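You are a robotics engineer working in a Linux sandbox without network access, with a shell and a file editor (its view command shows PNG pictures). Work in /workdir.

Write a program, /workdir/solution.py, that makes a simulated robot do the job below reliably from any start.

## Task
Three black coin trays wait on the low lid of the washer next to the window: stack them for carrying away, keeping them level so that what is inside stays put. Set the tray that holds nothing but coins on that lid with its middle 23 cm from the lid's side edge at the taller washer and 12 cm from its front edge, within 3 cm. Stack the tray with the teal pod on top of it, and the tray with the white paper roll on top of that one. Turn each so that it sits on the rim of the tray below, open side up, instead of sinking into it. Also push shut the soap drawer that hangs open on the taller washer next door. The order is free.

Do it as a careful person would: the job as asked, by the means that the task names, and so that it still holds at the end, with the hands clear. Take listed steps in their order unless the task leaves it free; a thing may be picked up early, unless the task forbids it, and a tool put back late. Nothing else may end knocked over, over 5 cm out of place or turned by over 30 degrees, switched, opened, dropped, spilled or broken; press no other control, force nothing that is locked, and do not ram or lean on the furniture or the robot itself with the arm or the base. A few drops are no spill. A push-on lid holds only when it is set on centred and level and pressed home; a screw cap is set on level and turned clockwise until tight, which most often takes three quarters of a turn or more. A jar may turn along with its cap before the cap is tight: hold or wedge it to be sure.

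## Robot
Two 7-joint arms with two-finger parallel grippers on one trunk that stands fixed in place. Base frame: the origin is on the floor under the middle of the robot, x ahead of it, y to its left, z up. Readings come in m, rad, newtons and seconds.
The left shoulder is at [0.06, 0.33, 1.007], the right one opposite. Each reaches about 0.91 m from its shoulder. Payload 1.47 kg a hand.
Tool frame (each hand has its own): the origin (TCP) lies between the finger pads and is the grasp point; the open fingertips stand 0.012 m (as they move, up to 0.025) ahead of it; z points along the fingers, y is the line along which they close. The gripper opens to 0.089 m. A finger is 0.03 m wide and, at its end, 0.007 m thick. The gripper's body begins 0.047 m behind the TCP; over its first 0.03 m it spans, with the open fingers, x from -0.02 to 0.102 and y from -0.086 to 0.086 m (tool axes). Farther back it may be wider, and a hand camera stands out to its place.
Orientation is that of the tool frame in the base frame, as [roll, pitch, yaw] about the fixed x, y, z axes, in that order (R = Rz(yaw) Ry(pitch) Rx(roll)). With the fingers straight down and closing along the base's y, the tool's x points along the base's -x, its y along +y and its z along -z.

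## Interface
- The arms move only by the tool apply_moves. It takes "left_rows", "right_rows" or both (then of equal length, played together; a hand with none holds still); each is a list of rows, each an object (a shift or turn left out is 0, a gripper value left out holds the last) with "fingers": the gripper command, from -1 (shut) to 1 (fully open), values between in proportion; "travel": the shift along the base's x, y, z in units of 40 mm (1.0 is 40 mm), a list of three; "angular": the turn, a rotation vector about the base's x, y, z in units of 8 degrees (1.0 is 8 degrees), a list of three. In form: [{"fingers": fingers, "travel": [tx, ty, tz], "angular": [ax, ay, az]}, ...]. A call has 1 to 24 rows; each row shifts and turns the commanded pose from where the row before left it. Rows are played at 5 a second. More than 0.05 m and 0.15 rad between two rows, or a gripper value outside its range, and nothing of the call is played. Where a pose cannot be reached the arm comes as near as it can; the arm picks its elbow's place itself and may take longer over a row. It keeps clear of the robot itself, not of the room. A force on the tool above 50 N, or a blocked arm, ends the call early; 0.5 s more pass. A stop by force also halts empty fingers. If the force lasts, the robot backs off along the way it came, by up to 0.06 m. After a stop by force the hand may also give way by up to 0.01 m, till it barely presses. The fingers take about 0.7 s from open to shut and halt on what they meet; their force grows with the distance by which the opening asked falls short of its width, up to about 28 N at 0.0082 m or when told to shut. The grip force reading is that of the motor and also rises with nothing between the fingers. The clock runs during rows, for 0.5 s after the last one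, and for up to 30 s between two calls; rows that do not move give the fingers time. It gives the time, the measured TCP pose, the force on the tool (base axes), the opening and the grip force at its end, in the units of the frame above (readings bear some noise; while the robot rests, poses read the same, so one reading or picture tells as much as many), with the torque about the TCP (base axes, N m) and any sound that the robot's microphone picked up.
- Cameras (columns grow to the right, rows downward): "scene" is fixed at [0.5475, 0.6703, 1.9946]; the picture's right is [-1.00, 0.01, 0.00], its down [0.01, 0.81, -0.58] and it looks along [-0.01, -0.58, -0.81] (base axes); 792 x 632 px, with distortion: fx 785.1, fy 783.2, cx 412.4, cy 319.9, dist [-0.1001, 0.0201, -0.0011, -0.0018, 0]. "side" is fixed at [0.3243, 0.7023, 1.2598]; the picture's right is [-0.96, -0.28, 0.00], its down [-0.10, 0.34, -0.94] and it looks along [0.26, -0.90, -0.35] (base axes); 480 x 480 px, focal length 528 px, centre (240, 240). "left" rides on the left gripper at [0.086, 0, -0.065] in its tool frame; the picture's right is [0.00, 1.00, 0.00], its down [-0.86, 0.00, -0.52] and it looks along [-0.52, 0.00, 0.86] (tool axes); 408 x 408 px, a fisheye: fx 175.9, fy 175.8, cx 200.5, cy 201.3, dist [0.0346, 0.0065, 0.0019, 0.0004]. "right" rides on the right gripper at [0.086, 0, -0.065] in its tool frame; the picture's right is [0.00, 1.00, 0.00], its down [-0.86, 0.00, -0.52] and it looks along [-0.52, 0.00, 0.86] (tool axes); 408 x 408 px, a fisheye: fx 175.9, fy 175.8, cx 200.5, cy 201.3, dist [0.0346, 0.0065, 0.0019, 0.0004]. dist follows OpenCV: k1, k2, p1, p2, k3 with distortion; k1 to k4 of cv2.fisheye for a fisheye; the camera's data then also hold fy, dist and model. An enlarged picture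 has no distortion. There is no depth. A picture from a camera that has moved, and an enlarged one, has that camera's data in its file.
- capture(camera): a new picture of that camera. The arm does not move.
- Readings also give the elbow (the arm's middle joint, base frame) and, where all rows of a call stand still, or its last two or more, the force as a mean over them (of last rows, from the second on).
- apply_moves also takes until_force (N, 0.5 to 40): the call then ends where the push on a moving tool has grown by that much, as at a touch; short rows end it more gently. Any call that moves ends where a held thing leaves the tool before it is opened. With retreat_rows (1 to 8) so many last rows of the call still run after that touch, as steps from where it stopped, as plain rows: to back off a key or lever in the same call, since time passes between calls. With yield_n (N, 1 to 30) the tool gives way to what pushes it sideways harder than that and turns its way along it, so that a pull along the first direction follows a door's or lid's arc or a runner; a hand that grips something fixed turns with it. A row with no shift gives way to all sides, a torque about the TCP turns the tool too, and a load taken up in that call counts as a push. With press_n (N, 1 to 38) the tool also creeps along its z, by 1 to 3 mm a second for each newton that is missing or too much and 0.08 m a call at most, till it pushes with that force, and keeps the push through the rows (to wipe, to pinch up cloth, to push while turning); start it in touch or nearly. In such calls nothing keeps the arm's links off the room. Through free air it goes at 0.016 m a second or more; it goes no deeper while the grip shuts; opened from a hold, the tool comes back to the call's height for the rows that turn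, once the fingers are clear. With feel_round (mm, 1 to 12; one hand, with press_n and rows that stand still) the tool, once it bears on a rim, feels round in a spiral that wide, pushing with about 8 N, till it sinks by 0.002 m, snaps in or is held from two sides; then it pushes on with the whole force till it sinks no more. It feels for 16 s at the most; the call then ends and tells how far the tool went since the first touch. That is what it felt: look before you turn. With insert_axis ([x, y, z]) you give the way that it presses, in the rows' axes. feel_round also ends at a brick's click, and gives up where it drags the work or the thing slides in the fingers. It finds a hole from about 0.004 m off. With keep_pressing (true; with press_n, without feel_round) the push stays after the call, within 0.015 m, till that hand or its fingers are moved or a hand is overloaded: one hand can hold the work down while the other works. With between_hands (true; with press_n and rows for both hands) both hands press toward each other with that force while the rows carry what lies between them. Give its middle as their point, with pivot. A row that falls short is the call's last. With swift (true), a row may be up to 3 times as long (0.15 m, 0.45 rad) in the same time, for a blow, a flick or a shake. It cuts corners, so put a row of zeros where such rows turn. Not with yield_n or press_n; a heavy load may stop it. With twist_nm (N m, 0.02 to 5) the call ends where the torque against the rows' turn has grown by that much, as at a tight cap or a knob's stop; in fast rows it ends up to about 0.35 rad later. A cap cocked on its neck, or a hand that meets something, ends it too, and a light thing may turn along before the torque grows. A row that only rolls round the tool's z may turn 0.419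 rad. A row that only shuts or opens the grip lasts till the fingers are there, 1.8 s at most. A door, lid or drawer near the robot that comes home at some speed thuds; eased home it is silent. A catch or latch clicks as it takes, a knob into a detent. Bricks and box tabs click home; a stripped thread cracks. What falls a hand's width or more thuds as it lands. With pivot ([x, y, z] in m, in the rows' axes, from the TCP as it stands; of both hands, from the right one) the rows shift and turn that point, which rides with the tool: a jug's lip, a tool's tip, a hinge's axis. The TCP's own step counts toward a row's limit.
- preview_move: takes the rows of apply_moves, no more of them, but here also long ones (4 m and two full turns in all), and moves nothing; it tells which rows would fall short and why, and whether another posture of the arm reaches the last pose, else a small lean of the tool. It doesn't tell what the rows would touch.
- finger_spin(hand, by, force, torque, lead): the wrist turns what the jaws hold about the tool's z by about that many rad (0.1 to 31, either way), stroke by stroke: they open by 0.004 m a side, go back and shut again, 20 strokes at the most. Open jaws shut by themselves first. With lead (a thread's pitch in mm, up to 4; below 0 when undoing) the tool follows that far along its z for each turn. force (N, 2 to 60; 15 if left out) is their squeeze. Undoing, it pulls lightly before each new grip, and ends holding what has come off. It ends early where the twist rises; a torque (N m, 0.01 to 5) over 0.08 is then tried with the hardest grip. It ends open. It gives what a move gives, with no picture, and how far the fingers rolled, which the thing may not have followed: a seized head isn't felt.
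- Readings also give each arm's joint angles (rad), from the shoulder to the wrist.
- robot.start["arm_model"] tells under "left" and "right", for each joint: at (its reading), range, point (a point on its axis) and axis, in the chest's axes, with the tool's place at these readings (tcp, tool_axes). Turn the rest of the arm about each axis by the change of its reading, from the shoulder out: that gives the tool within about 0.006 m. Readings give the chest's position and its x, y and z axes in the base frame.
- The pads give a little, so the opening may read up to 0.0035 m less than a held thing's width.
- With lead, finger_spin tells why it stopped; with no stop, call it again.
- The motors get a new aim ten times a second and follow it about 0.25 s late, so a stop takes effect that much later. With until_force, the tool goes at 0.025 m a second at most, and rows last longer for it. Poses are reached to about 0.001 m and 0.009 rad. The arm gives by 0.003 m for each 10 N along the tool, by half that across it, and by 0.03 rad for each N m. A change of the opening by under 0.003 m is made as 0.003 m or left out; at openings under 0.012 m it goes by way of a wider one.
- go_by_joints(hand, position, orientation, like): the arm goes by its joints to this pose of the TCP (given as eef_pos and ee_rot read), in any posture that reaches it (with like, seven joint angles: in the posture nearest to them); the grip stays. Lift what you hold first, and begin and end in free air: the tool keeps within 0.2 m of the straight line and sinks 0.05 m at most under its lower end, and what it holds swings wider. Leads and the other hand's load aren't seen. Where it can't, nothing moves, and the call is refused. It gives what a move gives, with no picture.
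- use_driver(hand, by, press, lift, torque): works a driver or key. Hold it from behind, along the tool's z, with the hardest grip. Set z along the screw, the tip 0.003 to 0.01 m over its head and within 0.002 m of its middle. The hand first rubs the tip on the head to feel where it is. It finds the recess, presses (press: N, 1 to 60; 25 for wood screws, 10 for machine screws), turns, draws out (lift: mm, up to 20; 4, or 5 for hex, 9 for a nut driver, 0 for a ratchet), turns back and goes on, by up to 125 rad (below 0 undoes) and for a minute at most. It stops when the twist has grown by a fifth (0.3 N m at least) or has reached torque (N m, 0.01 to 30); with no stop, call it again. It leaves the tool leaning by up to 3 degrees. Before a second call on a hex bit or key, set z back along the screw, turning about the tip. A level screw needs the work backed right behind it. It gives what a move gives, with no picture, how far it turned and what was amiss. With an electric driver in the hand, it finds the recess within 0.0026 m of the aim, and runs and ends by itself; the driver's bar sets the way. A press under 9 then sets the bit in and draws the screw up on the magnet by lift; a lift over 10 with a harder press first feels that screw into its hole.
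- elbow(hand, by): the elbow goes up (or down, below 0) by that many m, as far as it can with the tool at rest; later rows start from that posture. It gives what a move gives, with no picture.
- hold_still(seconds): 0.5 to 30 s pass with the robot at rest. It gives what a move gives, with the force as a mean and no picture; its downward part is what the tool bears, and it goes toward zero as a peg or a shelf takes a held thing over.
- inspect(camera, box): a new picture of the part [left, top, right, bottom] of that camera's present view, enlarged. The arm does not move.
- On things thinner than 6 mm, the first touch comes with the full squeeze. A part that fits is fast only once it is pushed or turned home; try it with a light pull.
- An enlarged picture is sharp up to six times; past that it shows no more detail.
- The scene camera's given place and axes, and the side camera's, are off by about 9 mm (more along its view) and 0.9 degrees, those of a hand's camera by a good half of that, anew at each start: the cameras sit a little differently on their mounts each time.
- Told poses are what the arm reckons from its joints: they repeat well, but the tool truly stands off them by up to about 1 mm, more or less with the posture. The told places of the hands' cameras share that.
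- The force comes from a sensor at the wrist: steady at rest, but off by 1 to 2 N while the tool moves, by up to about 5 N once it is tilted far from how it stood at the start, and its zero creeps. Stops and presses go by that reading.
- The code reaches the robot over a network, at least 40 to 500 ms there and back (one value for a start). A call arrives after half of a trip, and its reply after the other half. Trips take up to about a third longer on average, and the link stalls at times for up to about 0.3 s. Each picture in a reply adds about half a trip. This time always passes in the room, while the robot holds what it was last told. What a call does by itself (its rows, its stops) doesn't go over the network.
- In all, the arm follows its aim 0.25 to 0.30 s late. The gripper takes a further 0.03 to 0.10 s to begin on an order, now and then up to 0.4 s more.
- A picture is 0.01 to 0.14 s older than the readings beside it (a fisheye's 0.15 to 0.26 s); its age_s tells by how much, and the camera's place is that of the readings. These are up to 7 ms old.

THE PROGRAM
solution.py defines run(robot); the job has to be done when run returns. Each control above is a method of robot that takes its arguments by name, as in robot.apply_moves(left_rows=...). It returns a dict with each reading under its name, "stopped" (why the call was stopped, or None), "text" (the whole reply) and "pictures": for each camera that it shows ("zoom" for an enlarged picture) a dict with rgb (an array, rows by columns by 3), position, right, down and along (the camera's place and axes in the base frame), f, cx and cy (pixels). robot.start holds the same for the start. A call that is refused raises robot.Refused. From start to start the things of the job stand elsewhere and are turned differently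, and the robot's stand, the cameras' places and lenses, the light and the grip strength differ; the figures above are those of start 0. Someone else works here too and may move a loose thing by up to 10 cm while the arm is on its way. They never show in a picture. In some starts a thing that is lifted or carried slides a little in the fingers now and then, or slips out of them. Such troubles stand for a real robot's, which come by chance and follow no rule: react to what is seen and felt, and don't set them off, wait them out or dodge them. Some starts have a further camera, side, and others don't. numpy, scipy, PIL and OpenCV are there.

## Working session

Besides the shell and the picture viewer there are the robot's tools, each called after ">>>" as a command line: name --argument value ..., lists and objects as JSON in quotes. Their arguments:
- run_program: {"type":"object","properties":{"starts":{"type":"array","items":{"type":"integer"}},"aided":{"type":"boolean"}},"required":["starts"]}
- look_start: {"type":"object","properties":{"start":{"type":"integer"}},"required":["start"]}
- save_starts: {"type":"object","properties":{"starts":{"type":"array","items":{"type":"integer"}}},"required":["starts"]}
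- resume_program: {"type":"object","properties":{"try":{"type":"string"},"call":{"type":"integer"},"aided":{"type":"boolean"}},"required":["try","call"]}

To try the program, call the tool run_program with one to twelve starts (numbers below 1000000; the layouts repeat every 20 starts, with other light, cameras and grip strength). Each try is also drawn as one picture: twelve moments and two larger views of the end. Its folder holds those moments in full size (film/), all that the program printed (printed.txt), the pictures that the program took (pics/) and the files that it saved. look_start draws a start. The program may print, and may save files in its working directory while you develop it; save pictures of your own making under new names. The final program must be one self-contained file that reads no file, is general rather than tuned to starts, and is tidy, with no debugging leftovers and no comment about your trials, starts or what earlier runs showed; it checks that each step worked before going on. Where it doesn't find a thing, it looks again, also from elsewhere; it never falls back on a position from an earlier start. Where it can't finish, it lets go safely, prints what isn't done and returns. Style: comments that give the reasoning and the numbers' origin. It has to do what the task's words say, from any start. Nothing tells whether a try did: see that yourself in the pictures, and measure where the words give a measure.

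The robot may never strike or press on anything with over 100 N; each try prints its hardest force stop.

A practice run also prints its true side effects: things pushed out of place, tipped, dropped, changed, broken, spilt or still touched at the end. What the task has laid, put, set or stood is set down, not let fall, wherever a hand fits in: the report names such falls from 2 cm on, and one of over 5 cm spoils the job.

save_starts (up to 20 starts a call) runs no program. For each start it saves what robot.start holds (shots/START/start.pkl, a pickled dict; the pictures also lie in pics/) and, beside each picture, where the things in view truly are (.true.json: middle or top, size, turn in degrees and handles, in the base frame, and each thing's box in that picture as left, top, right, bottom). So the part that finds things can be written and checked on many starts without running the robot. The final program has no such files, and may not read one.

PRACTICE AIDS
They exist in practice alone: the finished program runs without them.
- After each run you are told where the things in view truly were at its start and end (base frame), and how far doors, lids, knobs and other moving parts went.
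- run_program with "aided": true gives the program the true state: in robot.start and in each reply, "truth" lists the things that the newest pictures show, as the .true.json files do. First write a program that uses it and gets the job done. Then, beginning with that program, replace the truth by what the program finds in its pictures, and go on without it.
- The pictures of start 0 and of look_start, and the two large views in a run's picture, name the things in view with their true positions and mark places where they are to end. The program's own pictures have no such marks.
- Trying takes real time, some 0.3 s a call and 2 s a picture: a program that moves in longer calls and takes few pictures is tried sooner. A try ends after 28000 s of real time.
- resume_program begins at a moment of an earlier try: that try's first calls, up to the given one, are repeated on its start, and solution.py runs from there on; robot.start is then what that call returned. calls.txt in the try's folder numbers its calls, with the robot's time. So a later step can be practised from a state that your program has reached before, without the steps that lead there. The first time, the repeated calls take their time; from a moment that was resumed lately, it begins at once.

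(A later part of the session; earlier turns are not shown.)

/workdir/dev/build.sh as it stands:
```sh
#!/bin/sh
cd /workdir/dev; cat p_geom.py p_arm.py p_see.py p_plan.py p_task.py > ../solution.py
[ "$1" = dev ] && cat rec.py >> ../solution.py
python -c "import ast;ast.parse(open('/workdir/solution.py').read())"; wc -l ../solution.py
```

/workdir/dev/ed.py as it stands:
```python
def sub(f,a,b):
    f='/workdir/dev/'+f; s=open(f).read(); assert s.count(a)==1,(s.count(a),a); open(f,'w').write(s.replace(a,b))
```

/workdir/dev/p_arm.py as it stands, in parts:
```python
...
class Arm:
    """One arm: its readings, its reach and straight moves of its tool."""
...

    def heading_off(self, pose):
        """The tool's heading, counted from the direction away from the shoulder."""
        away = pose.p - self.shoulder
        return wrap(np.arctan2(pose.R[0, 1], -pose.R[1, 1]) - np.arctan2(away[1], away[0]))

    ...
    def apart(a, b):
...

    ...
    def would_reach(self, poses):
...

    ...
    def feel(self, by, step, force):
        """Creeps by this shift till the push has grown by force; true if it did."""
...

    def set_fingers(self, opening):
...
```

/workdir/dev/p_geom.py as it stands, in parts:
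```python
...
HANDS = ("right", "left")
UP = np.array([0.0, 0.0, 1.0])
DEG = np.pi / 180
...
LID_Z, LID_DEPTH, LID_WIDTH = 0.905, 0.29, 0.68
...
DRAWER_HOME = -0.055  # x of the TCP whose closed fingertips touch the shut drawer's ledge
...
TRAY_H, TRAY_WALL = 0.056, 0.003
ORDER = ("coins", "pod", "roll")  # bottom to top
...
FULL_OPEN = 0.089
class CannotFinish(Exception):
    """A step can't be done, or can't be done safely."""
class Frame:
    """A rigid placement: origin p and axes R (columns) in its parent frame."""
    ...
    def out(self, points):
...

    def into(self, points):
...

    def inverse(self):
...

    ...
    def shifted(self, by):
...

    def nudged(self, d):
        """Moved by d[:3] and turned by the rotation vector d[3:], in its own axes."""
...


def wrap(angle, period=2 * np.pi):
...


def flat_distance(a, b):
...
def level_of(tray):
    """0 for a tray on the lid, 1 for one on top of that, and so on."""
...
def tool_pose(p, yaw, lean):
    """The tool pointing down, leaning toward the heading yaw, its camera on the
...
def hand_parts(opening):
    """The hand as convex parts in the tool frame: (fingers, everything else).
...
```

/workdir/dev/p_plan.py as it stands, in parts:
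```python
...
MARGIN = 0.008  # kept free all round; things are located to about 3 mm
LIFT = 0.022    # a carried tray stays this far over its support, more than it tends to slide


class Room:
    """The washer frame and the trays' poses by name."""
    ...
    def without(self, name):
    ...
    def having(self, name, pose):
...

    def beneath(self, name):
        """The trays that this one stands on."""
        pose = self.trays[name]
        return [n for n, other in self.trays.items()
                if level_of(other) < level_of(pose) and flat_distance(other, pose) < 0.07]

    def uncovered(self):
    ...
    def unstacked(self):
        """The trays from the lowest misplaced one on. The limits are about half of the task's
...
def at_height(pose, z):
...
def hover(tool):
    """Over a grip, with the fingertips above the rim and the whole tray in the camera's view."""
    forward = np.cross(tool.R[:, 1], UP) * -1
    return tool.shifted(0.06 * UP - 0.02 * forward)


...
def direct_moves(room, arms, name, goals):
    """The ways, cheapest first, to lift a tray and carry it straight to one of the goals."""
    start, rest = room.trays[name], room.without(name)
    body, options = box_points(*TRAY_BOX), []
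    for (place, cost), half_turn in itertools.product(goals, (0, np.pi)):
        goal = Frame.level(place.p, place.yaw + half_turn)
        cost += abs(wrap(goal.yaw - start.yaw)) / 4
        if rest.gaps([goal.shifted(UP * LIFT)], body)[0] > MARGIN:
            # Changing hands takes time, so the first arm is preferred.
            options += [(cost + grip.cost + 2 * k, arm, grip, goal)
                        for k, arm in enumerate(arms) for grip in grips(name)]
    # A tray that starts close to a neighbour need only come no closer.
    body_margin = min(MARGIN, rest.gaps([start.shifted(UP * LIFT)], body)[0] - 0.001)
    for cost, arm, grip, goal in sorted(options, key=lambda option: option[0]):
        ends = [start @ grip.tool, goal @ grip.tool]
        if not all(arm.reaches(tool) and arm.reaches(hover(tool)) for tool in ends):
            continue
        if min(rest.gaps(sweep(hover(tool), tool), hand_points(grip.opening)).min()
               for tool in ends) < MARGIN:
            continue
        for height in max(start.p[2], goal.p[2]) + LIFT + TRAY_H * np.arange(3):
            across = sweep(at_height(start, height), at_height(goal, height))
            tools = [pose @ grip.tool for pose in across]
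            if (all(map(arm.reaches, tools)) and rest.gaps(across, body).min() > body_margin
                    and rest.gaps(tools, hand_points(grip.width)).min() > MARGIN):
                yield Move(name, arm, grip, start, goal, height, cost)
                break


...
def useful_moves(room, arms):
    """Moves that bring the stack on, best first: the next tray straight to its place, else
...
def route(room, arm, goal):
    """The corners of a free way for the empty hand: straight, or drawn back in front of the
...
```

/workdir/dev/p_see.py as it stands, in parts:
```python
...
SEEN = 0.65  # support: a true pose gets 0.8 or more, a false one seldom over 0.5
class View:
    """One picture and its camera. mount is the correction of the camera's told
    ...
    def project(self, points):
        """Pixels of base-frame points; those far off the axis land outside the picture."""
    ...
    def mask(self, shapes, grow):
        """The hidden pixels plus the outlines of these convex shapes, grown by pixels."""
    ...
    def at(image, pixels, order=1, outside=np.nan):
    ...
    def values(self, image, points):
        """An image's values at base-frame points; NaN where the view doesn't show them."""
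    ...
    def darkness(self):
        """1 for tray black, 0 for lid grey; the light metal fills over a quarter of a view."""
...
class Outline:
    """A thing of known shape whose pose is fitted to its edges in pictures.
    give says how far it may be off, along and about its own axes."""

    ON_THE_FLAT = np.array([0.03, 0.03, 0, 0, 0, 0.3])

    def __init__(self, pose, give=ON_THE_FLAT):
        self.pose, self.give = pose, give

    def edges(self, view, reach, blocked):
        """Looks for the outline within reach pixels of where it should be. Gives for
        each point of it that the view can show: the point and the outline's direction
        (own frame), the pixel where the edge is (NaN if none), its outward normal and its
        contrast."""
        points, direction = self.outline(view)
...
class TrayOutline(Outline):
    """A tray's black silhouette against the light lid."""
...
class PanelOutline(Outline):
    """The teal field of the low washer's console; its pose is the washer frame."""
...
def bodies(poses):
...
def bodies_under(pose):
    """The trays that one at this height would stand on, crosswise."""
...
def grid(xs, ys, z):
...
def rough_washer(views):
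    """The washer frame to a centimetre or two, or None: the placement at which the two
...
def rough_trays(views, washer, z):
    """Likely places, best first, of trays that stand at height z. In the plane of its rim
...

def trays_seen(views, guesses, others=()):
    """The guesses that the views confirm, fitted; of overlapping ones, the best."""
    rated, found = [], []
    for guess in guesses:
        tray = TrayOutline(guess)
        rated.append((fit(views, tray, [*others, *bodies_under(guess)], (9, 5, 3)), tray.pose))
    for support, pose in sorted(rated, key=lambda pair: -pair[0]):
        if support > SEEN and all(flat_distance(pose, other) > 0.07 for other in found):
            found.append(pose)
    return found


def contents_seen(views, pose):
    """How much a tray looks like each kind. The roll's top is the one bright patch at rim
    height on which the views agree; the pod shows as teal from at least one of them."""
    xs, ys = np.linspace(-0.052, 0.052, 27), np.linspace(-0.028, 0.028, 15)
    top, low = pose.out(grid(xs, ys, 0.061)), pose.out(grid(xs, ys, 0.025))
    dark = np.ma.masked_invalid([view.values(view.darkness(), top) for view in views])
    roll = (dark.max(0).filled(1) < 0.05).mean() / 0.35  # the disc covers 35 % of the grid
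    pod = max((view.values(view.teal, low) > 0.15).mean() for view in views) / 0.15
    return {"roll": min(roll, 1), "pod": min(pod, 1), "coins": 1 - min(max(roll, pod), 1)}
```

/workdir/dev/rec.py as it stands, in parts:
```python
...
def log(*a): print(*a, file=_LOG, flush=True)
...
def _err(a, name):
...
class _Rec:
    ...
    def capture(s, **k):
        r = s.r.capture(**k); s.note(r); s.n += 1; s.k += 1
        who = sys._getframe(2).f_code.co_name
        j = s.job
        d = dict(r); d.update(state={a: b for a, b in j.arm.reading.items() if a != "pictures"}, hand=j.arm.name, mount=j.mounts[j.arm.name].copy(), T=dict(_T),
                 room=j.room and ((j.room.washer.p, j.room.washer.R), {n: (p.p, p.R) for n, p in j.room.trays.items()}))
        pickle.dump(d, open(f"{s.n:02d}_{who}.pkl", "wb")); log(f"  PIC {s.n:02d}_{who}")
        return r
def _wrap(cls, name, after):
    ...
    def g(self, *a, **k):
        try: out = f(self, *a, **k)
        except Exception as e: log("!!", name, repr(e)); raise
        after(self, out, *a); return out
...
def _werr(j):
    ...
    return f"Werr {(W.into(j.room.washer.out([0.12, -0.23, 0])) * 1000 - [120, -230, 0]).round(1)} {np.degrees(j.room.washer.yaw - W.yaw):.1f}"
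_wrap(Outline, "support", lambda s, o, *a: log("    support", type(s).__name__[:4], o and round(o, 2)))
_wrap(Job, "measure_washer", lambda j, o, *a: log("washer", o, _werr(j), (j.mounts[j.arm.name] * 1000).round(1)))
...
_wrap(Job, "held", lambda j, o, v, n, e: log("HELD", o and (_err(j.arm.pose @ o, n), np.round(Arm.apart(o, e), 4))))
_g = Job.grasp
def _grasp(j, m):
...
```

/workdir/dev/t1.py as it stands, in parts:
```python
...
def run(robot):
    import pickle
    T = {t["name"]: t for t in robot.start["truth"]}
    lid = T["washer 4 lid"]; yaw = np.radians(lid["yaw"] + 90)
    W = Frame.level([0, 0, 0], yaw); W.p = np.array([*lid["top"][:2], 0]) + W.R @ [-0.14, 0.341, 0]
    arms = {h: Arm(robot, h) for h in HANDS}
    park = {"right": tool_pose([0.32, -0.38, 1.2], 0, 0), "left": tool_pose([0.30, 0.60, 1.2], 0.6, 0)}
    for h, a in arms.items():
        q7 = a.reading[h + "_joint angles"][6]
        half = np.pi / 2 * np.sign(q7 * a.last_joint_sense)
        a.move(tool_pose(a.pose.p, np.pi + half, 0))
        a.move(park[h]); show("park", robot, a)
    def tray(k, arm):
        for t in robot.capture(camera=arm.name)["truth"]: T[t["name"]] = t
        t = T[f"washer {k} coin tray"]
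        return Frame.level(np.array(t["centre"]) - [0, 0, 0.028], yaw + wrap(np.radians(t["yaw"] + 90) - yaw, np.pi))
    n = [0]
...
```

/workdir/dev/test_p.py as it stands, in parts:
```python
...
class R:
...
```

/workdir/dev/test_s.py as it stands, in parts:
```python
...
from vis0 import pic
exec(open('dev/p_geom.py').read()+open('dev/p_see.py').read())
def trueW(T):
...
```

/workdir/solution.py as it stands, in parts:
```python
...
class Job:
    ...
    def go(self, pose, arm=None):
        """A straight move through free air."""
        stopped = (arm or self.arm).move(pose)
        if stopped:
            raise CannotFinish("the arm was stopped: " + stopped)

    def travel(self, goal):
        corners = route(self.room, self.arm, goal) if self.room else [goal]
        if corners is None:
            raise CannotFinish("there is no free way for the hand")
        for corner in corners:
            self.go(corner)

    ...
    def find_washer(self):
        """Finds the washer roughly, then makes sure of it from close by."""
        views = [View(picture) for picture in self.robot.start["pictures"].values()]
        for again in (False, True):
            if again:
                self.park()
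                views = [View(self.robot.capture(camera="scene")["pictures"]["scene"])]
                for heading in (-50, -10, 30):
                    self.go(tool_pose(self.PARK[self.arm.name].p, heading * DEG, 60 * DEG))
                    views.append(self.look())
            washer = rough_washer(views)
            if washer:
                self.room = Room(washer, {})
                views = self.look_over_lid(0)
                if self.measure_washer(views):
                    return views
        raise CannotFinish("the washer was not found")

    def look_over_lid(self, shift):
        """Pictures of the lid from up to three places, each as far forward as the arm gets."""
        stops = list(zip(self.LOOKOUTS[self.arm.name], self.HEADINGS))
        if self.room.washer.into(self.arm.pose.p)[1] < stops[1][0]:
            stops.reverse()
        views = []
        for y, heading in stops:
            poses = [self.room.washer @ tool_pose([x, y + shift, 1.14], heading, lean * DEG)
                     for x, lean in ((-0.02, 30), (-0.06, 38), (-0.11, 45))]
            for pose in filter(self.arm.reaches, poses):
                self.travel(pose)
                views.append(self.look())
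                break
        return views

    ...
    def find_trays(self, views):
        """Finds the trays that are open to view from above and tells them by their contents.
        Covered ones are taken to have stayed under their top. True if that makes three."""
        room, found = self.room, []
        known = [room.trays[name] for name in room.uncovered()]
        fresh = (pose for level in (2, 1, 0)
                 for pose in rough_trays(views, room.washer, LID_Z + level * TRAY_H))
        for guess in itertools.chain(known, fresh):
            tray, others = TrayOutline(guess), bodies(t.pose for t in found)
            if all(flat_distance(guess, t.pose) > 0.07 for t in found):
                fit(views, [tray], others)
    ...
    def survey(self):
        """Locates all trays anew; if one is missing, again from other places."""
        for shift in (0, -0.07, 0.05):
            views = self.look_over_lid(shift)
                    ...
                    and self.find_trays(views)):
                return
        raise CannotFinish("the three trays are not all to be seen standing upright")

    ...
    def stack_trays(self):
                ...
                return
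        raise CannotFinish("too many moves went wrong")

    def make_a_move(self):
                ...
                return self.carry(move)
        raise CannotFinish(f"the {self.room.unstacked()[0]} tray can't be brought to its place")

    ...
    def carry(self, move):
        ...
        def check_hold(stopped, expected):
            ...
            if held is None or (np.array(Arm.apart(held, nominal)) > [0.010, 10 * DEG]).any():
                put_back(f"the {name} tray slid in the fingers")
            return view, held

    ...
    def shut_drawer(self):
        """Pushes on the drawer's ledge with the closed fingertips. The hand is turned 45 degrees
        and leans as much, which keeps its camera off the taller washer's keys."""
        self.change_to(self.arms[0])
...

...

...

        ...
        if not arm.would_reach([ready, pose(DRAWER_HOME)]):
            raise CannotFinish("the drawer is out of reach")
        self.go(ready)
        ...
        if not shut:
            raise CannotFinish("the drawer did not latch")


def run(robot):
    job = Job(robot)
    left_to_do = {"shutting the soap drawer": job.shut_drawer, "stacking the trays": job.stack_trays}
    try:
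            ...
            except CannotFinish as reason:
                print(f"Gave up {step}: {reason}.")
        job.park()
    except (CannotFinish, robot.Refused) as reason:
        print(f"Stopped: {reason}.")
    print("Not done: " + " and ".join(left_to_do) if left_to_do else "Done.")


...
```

```bash
cd /workdir; python - <<'E'
import sys; sys.path.insert(0,'dev')
from ed import sub
s=open('dev/p_see.py').read(); a=s.index('def trays_seen'); b=s.index('def contents_seen')
s=s[:a]+'''def tops_seen(views, guesses):
    """The guesses that the views confirm best, fitted, as far as they and the trays under
    them make up the three. Trays side by side have their middles over 7 cm apart."""
    rated, tops = [], []
    for guess in guesses:
        tray = TrayOutline(guess)
        rated.append((fit(views, tray, bodies_under(guess), (9, 5, 3)), tray.pose))
    for support, pose in sorted(rated, key=lambda pair: -pair[0]):
        if (support > SEEN and all(flat_distance(pose, top) > 0.07 for top in tops)
                and sum(level_of(top) + 1 for top in [pose, *tops]) <= len(ORDER)):
            tops.append(pose)
    return tops


'''+s[b:]
s+='''

def stray_black(view, washer, shapes):
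    """The area of the lid (square metres) that looks tray black outside these shapes."""
    step = 0.01
    pixels = view.project(washer.out(grid(np.arange(0.02, LID_DEPTH - 0.02, step),
                                          np.arange(0.03 - LID_WIDTH, -0.02, step), LID_Z)))
    black = view.at(view.darkness(), pixels) > 0.95
    return (black & (view.at(view.mask(shapes, 8), pixels, 0, 1) == 0)).sum() * step ** 2
'''
open('dev/p_see.py','w').write(s)
sub('p_plan.py','''LIFT = 0.022    # a carried tray stays this far over its support, more than it tends to slide
''','''# How high a tray is carried. Over the bare lid, low: if it slips, it hardly falls. Over
# another tray, by the length of finger that it could slide down, so that it can't catch.
LIFT_OVER_LID, LIFT_OVER_TRAY = 0.018, 0.035
''')
sub('p_plan.py',"goal.shifted(UP * LIFT)","goal.shifted(UP * LIFT_OVER_LID)")
sub('p_plan.py',"start.shifted(UP * LIFT)","start.shifted(UP * LIFT_OVER_LID)")
sub('p_plan.py',"""        for height in max(start.p[2], goal.p[2]) + LIFT + TRAY_H * np.arange(3):
""","""        for level in range(max(level_of(start), level_of(goal)), len(ORDER)):
            height = LID_Z + level * TRAY_H + (LIFT_OVER_TRAY if level else LIFT_OVER_LID)
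""")
sub('p_plan.py',"""    forward = np.cross(tool.R[:, 1], UP) * -1
    return tool.shifted(0.06 * UP - 0.02 * forward)""","""    return tool.shifted(0.06 * UP + 0.02 * np.cross(tool.R[:, 1], UP))""")
sub('p_plan.py','''    def beneath(self, name):''','''    def bodies(self):
        return bodies(self.trays.values())

    def beneath(self, name):''')
E
cat > dev/p_task.py <<'E'


# ---------------------------------------------------------------------------
# The job
# ---------------------------------------------------------------------------
class Surprise(Exception):
    """A step did not go as planned; the trays have to be looked at again."""


class Job:
    # Beside the trunk, higher than the taller washer and out of the other arm's way.
    PARK = {"right": tool_pose([0.32, -0.35, 1.2], 0, 0), "left": tool_pose([0.30, 0.60, 1.2], 0.6, 0)}
    # Where along the lid each hand looks from, and with which headings.
    LOOKOUTS = {"right": (-0.13, -0.30, -0.47), "left": (-0.13, -0.22, -0.31)}
    HEADINGS = (35 * DEG, 0, -35 * DEG)

    def __init__(self, robot):
        self.robot, self.room = robot, None
        self.arms = [Arm(robot, name) for name in HANDS]
        self.arm = self.arms[0]  # the one at work; the other is parked
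        self.mounts = {name: np.zeros(6) for name in HANDS}
        self.calibrated = set()
        self.picked = None  # the tool's pose where it closed on the tray that it holds

    # -- getting about --------------------------------------------------------
    def get_ready(self):
        """Parks the hands with their cameras to the front. Half a turn can be made either
        way round; it is begun the way that unwinds the last joint."""
        for self.arm in self.arms[::-1]:
            arm = self.arm
            if Arm.apart(arm.pose, self.PARK[arm.name])[1] > 100 * DEG:
                wound = arm.reading[arm.name + "_joint angles"][6] * arm.last_joint_sense
                self.go(arm.pose.nudged([0, 0, 0, 0, 0, -np.sign(wound) * 90 * DEG]))
            self.park()

    def go(self, pose):
        """A straight move through free air."""
        stopped = self.arm.move(pose)
        if stopped:
            raise CannotFinish("the arm was stopped: " + stopped)

    def travel(self, goal):
        corners = route(self.room, self.arm, goal) if self.room else [goal]
        if corners is None:
            raise CannotFinish("there is no free way for the hand")
        for corner in corners:
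            self.go(corner)

    def park(self):
        self.travel(self.PARK[self.arm.name])

    def change_to(self, arm):
        if arm is not self.arm:
            self.park()
            self.arm = arm

    # -- looking --------------------------------------------------------------
    def look(self):
        name = self.arm.name
        view = View(self.robot.capture(camera=name)["pictures"][name], self.mounts[name])
        fingers, rest = hand_parts(self.arm.opening)
        view.hidden = view.mask([self.arm.pose.out(part) for part in fingers + rest[:3]], 4)
        return view

    def look_around(self):
        self.park()
        views = [View(self.robot.capture(camera="scene")["pictures"]["scene"])]
        for heading in (-60, -35, -10, 15, 40):
            self.go(tool_pose(self.PARK[self.arm.name].p, heading * DEG, 55 * DEG))
            views.append(self.look())
        return views

    def look_over_lid(self, shift=0.0):
        """Pictures of the lid from up to three places, each as far forward as the arm gets."""
        stops = list(zip(self.LOOKOUTS[self.arm.name], self.HEADINGS))
        if self.room.washer.into(self.arm.pose.p)[1] < stops[1][0]:
            stops.reverse()
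        views = []
        for y, heading in stops:
            poses = [self.room.washer @ tool_pose([x, y + shift, 1.14], heading, lean * DEG)
                     for x, lean in ((-0.02, 30), (-0.06, 38), (-0.11, 45))]
            pose = next(filter(self.arm.reaches, poses), None)
            if pose:
                self.travel(pose)
                views.append(self.look())
        return views

    def find_washer(self):
        """Finds the washer roughly, then exactly from close by; gives those close views."""
        views = [View(picture) for picture in self.robot.start["pictures"].values()]
        for again in (False, True):
            washer = rough_washer(self.look_around() if again else views)
            if washer:
                self.room = Room(washer, {})
                views = self.look_over_lid()
                if self.calibrate(views):
                    return views
                self.room = None
        raise CannotFinish("the washer was not found")

    def calibrate(self, views):
        """Fits the washer frame, and this hand camera's mount with it, to the console's panel."""
        if self.arm.name not in self.calibrated and len(views) > 1:
            panel = PanelOutline(self.room.washer)
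            if fit(views, panel, self.room.bodies(), (14, 8, 4, 2), calibrate=True) > SEEN:
                self.room.washer = panel.pose
                self.calibrated.add(self.arm.name)
            else:
                self.mounts[self.arm.name][:] = 0
        return self.arm.name in self.calibrated

    def find_trays(self, views):
        """Finds the trays that are open to view from above and tells them by their contents.
        Covered ones have stayed under their top. True if that accounts for all three."""
        room = self.room
        guesses = [room.trays[name] for name in room.uncovered()]
        for level in range(len(ORDER)):
            guesses += rough_trays(views, room.washer, LID_Z + level * TRAY_H)
        tops = tops_seen(views, guesses)
        looks = [contents_seen(views, top) for top in tops]
        names = max(itertools.permutations(ORDER, len(tops)),
                    key=lambda names: sum(look[name] for look, name in zip(looks, names)))
        trays = {}
        for name, now, look in zip(names, tops, looks):
            trays[name], was = now, room.trays.get(name, now)
            if look[name] < 0.4:
                return False
            if name in room.trays and level_of(now) == level_of(was):
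                shift = Frame.level(now.p, was.yaw + wrap(now.yaw - was.yaw, np.pi)) @ was.inverse()
                trays.update({n: shift @ room.trays[n] for n in room.beneath(name) if n not in names})
        if len(trays) == len(ORDER) == sum(level_of(top) + 1 for top in tops):
            room.trays = trays
            return True
        return False

    def survey(self):
        """Locates all trays anew; if one is missing, again from other places."""
        for shift in (0, -0.07, 0.05):
            views = self.look_over_lid(shift)
            if views and self.calibrate(views) and self.find_trays(views):
                return
        raise CannotFinish("the three trays are not all to be seen standing upright")

    def confirm(self, name, within):
        """Refines a tray's pose in a new picture; it must be within that distance of the old."""
        tray = TrayOutline(self.room.trays[name])
        support = fit([self.look()], tray, self.room.without(name).bodies(), (14, 7, 3))
        if support < SEEN or flat_distance(tray.pose, self.room.trays[name]) > within:
            raise Surprise(f"the {name} tray is not where it should be")
        self.room.trays[name] = tray.pose

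    # -- the trays ------------------------------------------------------------
    def stack_trays(self):
        for _ in range(12):  # three moves do it; the rest is for slips and repairs
            try:
                while self.room.unstacked() and self.make_a_move():
                    pass
            except Surprise as surprise:
                print(f"Looking again: {surprise}.")
            self.survey()
            if not self.room.unstacked():
                return
        raise CannotFinish("too many moves went wrong")

    def make_a_move(self):
        """Makes the best move that the arm's own preview allows. True if the stack grew."""
        to_do = len(self.room.unstacked())
        for move in useful_moves(self.room, self.arms):
            self.change_to(move.arm)
            if move.arm.name not in self.calibrated:
                return False
            way_in = route(self.room, move.arm, hover(move.start @ move.grip.tool))
            carry = [move.start, at_height(move.start, move.height),
                     at_height(move.goal, move.height), move.goal]
            if way_in and move.arm.would_reach(way_in + [pose @ move.grip.tool for pose in carry]):
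                break
        else:
            raise CannotFinish(f"the {self.room.unstacked()[0]} tray can't be brought to its place")

        move.arm.set_fingers(move.grip.opening)
        for corner in way_in:
            self.go(corner)
        self.confirm(move.name, 0.010)
        try:
            self.grasp(move)
            self.set_down(move, self.carry(move))
        finally:
            self.let_go(move)
        self.go(hover(move.goal @ move.grip.tool))
        self.confirm(move.name, 0.015)
        return len(self.room.unstacked()) < to_do

    def grasp(self, move):
        tool = self.room.trays[move.name] @ move.grip.tool
        self.go(tool.shifted(UP * 0.045))
        # 6 N is well over the sensor's 2 N of error in motion.
        if self.arm.move(tool, step=0.01, until_force=6):
            raise Surprise(f"the fingers met something on the way to the {move.name} tray")
        self.confirm(move.name, 0.005)
        self.picked = self.arm.pose
        self.arm.set_fingers(0)
        if not self.arm.holds(move.grip.width):
            raise Surprise(f"the fingers did not close on the {move.name} tray")

    def carry(self, move):
        """Lifts the tray and brings it over its goal; gives its pose in the tool frame."""
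        arm, name, taken = self.arm, move.name, move.grip.tool.inverse()
        lifted = self.picked.shifted(UP * (move.height - move.start.p[2]))
        view, held = self.check_hold(move, arm.move(lifted, step=0.015), taken)
        slid, swung = Arm.apart(held, taken)
        if slid > 0.010 or swung > 10 * DEG:  # a third of the finger's hold is gone
            raise Surprise(f"the {name} tray slid in the fingers")
        # Shadows make up to 15 square centimetres; a whole tray covers 90.
        if stray_black(view, self.room.washer, self.room.having(name, arm.pose @ held).bodies()) > 0.003:
            raise Surprise("another tray has been moved")
        # Aiming the tray, not the tool, levels it and makes up for any slide.
        over = at_height(move.goal, move.height) @ held.inverse()
        return self.check_hold(move, arm.move(over, step=0.02, turn=0.1), held)[1]

    def check_hold(self, move, stopped, expected):
        """Gives a new view and the held tray's pose in the tool frame."""
        if stopped or not self.arm.holds(move.grip.width):
            raise Surprise(f"the {move.name} tray slipped out of the fingers")
        view, tray = self.look(), TrayOutline(self.arm.pose @ expected, Outline.IN_THE_HAND)
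        if fit([view], tray, self.room.without(move.name).bodies(), (30, 15, 7, 3)) < SEEN:
            raise Surprise(f"the {move.name} tray does not hang as it was taken")
        return view, self.arm.pose.inverse() @ tray.pose

    def set_down(self, move, held):
        """Lowers the tray till it is felt to stand, and opens only if that is at the right height."""
        arm = self.arm
        arm.move(move.goal.shifted(UP * 0.010) @ held.inverse(), step=0.01, until_force=6)
        touched = arm.feel(-UP * 0.017, 0.001, 3)  # 3 N: a tray's weight and a little
        if not (touched and arm.holds(move.grip.width)
                and abs((arm.pose @ held).p[2] - move.goal.p[2]) < 0.006):
            raise Surprise(f"the {move.name} tray did not touch down where it should")
        arm.set_fingers(move.grip.opening)
        self.picked, self.room.trays[move.name] = None, move.goal

    def let_go(self, move):
        """Takes the hand up out of the way. A tray that is still held goes back where it was
        taken; anything else that the fingers have caught is lowered where it is."""
        arm, picked, self.picked = self.arm, self.picked, None
        if picked:
            arm.set_fingers(0)  # after a slip they are still closing
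            if arm.holds(move.grip.width) and flat_distance(arm.pose, picked) > 0.005:
                z = picked.p[2] + move.height - move.start.p[2] + 0.01
                arm.move(at_height(arm.pose, z), step=0.015)
                arm.move(at_height(picked, z), step=0.02, turn=0.1)
            if arm.opening > 0.001:
                arm.feel(UP * (picked.p[2] - arm.pose.p[2] - 0.005), 0.002, 3)
                arm.set_fingers(arm.opening + 0.013)
        self.go(arm.pose.shifted(UP * 0.05))

    # -- the drawer -----------------------------------------------------------
    def shut_drawer(self):
        """Pushes on the drawer's ledge with the closed fingertips. The hand is turned 45 degrees
        and leans as much, which keeps its camera off the taller washer's keys."""
        self.change_to(self.arms[0])
        arm, washer = self.arm, self.room.washer
        inward = washer.R[:, 0]

        def pose(x, y=0.06, z=0.814):
            return washer @ tool_pose([x, y, z], 45 * DEG, 45 * DEG)

        def short_of_home():
            return DRAWER_HOME - washer.into(arm.pose.p)[0]

        arm.set_fingers(0)
        above, ready = pose(-0.21, -0.05, 1.0), pose(-0.21)  # clear of it even when fully drawn
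        self.travel(above)
        if not arm.would_reach([ready, pose(DRAWER_HOME)]):
            raise CannotFinish("the drawer is out of reach")
        self.go(ready)
        slack, shut = arm.force @ inward, False
        for _ in range(2):
            arm.feel(inward * (short_of_home() - 0.008), 0.004, 20)
            # The catch takes up to 35 N; add to the push in small steps till it clicks.
            clicked, push = False, 0
            while not clicked and push < 36 and short_of_home() > -0.008:
                arm.feel(inward * 0.004, 0.001, 40 - push)
                clicked, push = "click" in arm.reading["text"], max(slack - arm.force @ inward, 0)
            # Let go and touch it again: it must have stayed in.
            self.go(pose(DRAWER_HOME - 0.025))
            touched = arm.feel(inward * 0.033, 0.001, 3)
            shut = (clicked or push >= 36) and touched and abs(short_of_home()) < 0.007
            self.go(ready)
            if shut:
                break
        self.go(above)
        arm.set_fingers(FULL_OPEN)
        if not shut:
            raise CannotFinish("the drawer did not latch")


def run(robot):
    job = Job(robot)
    left_to_do = {"shutting the soap drawer": job.shut_drawer, "stacking the trays": job.stack_trays}
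    try:
        job.get_ready()
        if not job.find_trays(job.find_washer()):
            job.survey()
        for step, do in list(left_to_do.items()):
            try:
                do()
                del left_to_do[step]
            except CannotFinish as reason:
                print(f"Gave up {step}: {reason}.")
        job.park()
    except (CannotFinish, robot.Refused) as reason:
        print(f"Stopped: {reason}.")
    print("Not done: " + " and ".join(left_to_do) if left_to_do else "Done.")
E
python - <<'E'
import sys; sys.path.insert(0,'dev')
from ed import sub
sub('p_see.py',"""    ON_THE_FLAT = np.array([0.03, 0.03, 0, 0, 0, 0.3])
""","""    ON_THE_FLAT = np.array([0.03, 0.03, 0, 0, 0, 0.3])
    IN_THE_HAND = np.array([0.01, 0.01, 0.02, 0.05, 0.05, 0.05])  # it mostly slides down
""")
sub('p_arm.py',"""    def heading_off(""","""    def holds(self, width):
        \"\"\"The pads give, so a thing reads up to 3.5 mm thinner than it is, but not as nothing.\"\"\"
        return max(width - 0.004, 0.001) < self.opening < width + 0.004

    def heading_off(""")
s=open('dev/rec.py').read(); a=s.index('_wrap(Outline'); b=s.index('_g = Job.grasp')
s=s[:a]+'''_fit = fit
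_S = []
def fit(views, thing, *a, **k):
    o = _fit(views, thing, *a, **k); _S.append(round(float(o), 2)); return o
def _sup():
    o = f"sup {_S[:]}"; _S.clear(); return o
_sb = stray_black
def stray_black(*a):
    o = _sb(*a); log("STRAY", round(o * 1e4)); return o
_wrap(Job, "calibrate", lambda j, o, *a: _S and log("washer", o, _sup(), _werr(j), (j.mounts[j.arm.name] * 1000).round(1)))
_wrap(Job, "find_trays", lambda j, o, *a: log("TRAYS", o, _sup(), [_err(p, n) for n, p in j.room.trays.items()], [(j.room.washer.into(p.p).round(3).tolist(), round(np.degrees(wrap(p.yaw - j.room.washer.yaw, np.pi)))) for p in j.room.trays.values()]))
_wrap(Job, "confirm", lambda j, o, n, *a: log("STANDS", _sup(), _err(j.room.trays[n], n)))
_wrap(Job, "check_hold", lambda j, o, m, s, e: log("HELD", _sup(), _err(j.arm.pose @ o[1], m.name), np.round(Arm.apart(o[1], e), 4)))
'''+s[b:]
s=s.replace('log("!!", name, repr(e))','log("!!", name, repr(e), _sup())').replace("who = sys._getframe(2).f_code.co_name","who = sys._getframe(2).f_code.co_name; who = sys._getframe(4).f_code.co_name if who == 'confirm' else who")
open('dev/rec.py','w').write(s)
E
python dev/test_p.py | cut -c1-200 | sed -n '1p;5p;8p;23,24p'; dev/build.sh dev
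```

```text
[-0.02  0.    0.06]
0 coins r [ 0.  0. 38.] h0 l25 ->[ 0.12 -0.23] 0 z0.018 | pod r [ 0.  0. 38.] h0 l35 ->[ 0.12 -0.23] 90 z0.091 | roll r [ 0.  0. 38.] h0 l25 ->[ 0.12 -0.23] -0 z0.147 0.5s
3 coins r [  0. -36.  52.] h0 l35 ->[ 0.12 -0.23] -20 z0.018 | pod r [ 0.  0. 38.] h0 l25 ->[ 0.12 -0.23] 70 z0.091 | roll r [ 0.  0. 38.] h0 l35 ->[ 0.12 -0.23] -20 z0.147 0.6s
18 coins r [  0. -36.  52.] h0 l35 ->[ 0.12 -0.23] -20 z0.018 | pod r [ 0.  0. 38.] h0 l25 ->[ 0.12 -0.23] 70 z0.091 | roll r [ 0.  0. 38.] h0 l35 ->[ 0.12 -0.23] -20 z0.147 0.6s
19 coins l [  0. -36.  48.] h0 l25 ->[ 0.12 -0.23] -20 z0.018 | pod r [ 0.  0. 38.] h0 l25 ->[ 0.12 -0.23] 70 z0.091 | roll r [ 0.  0. 38.] h0 l35 ->[ 0.12 -0.23] -20 z0.147 0.7s
1156 ../solution.py
```

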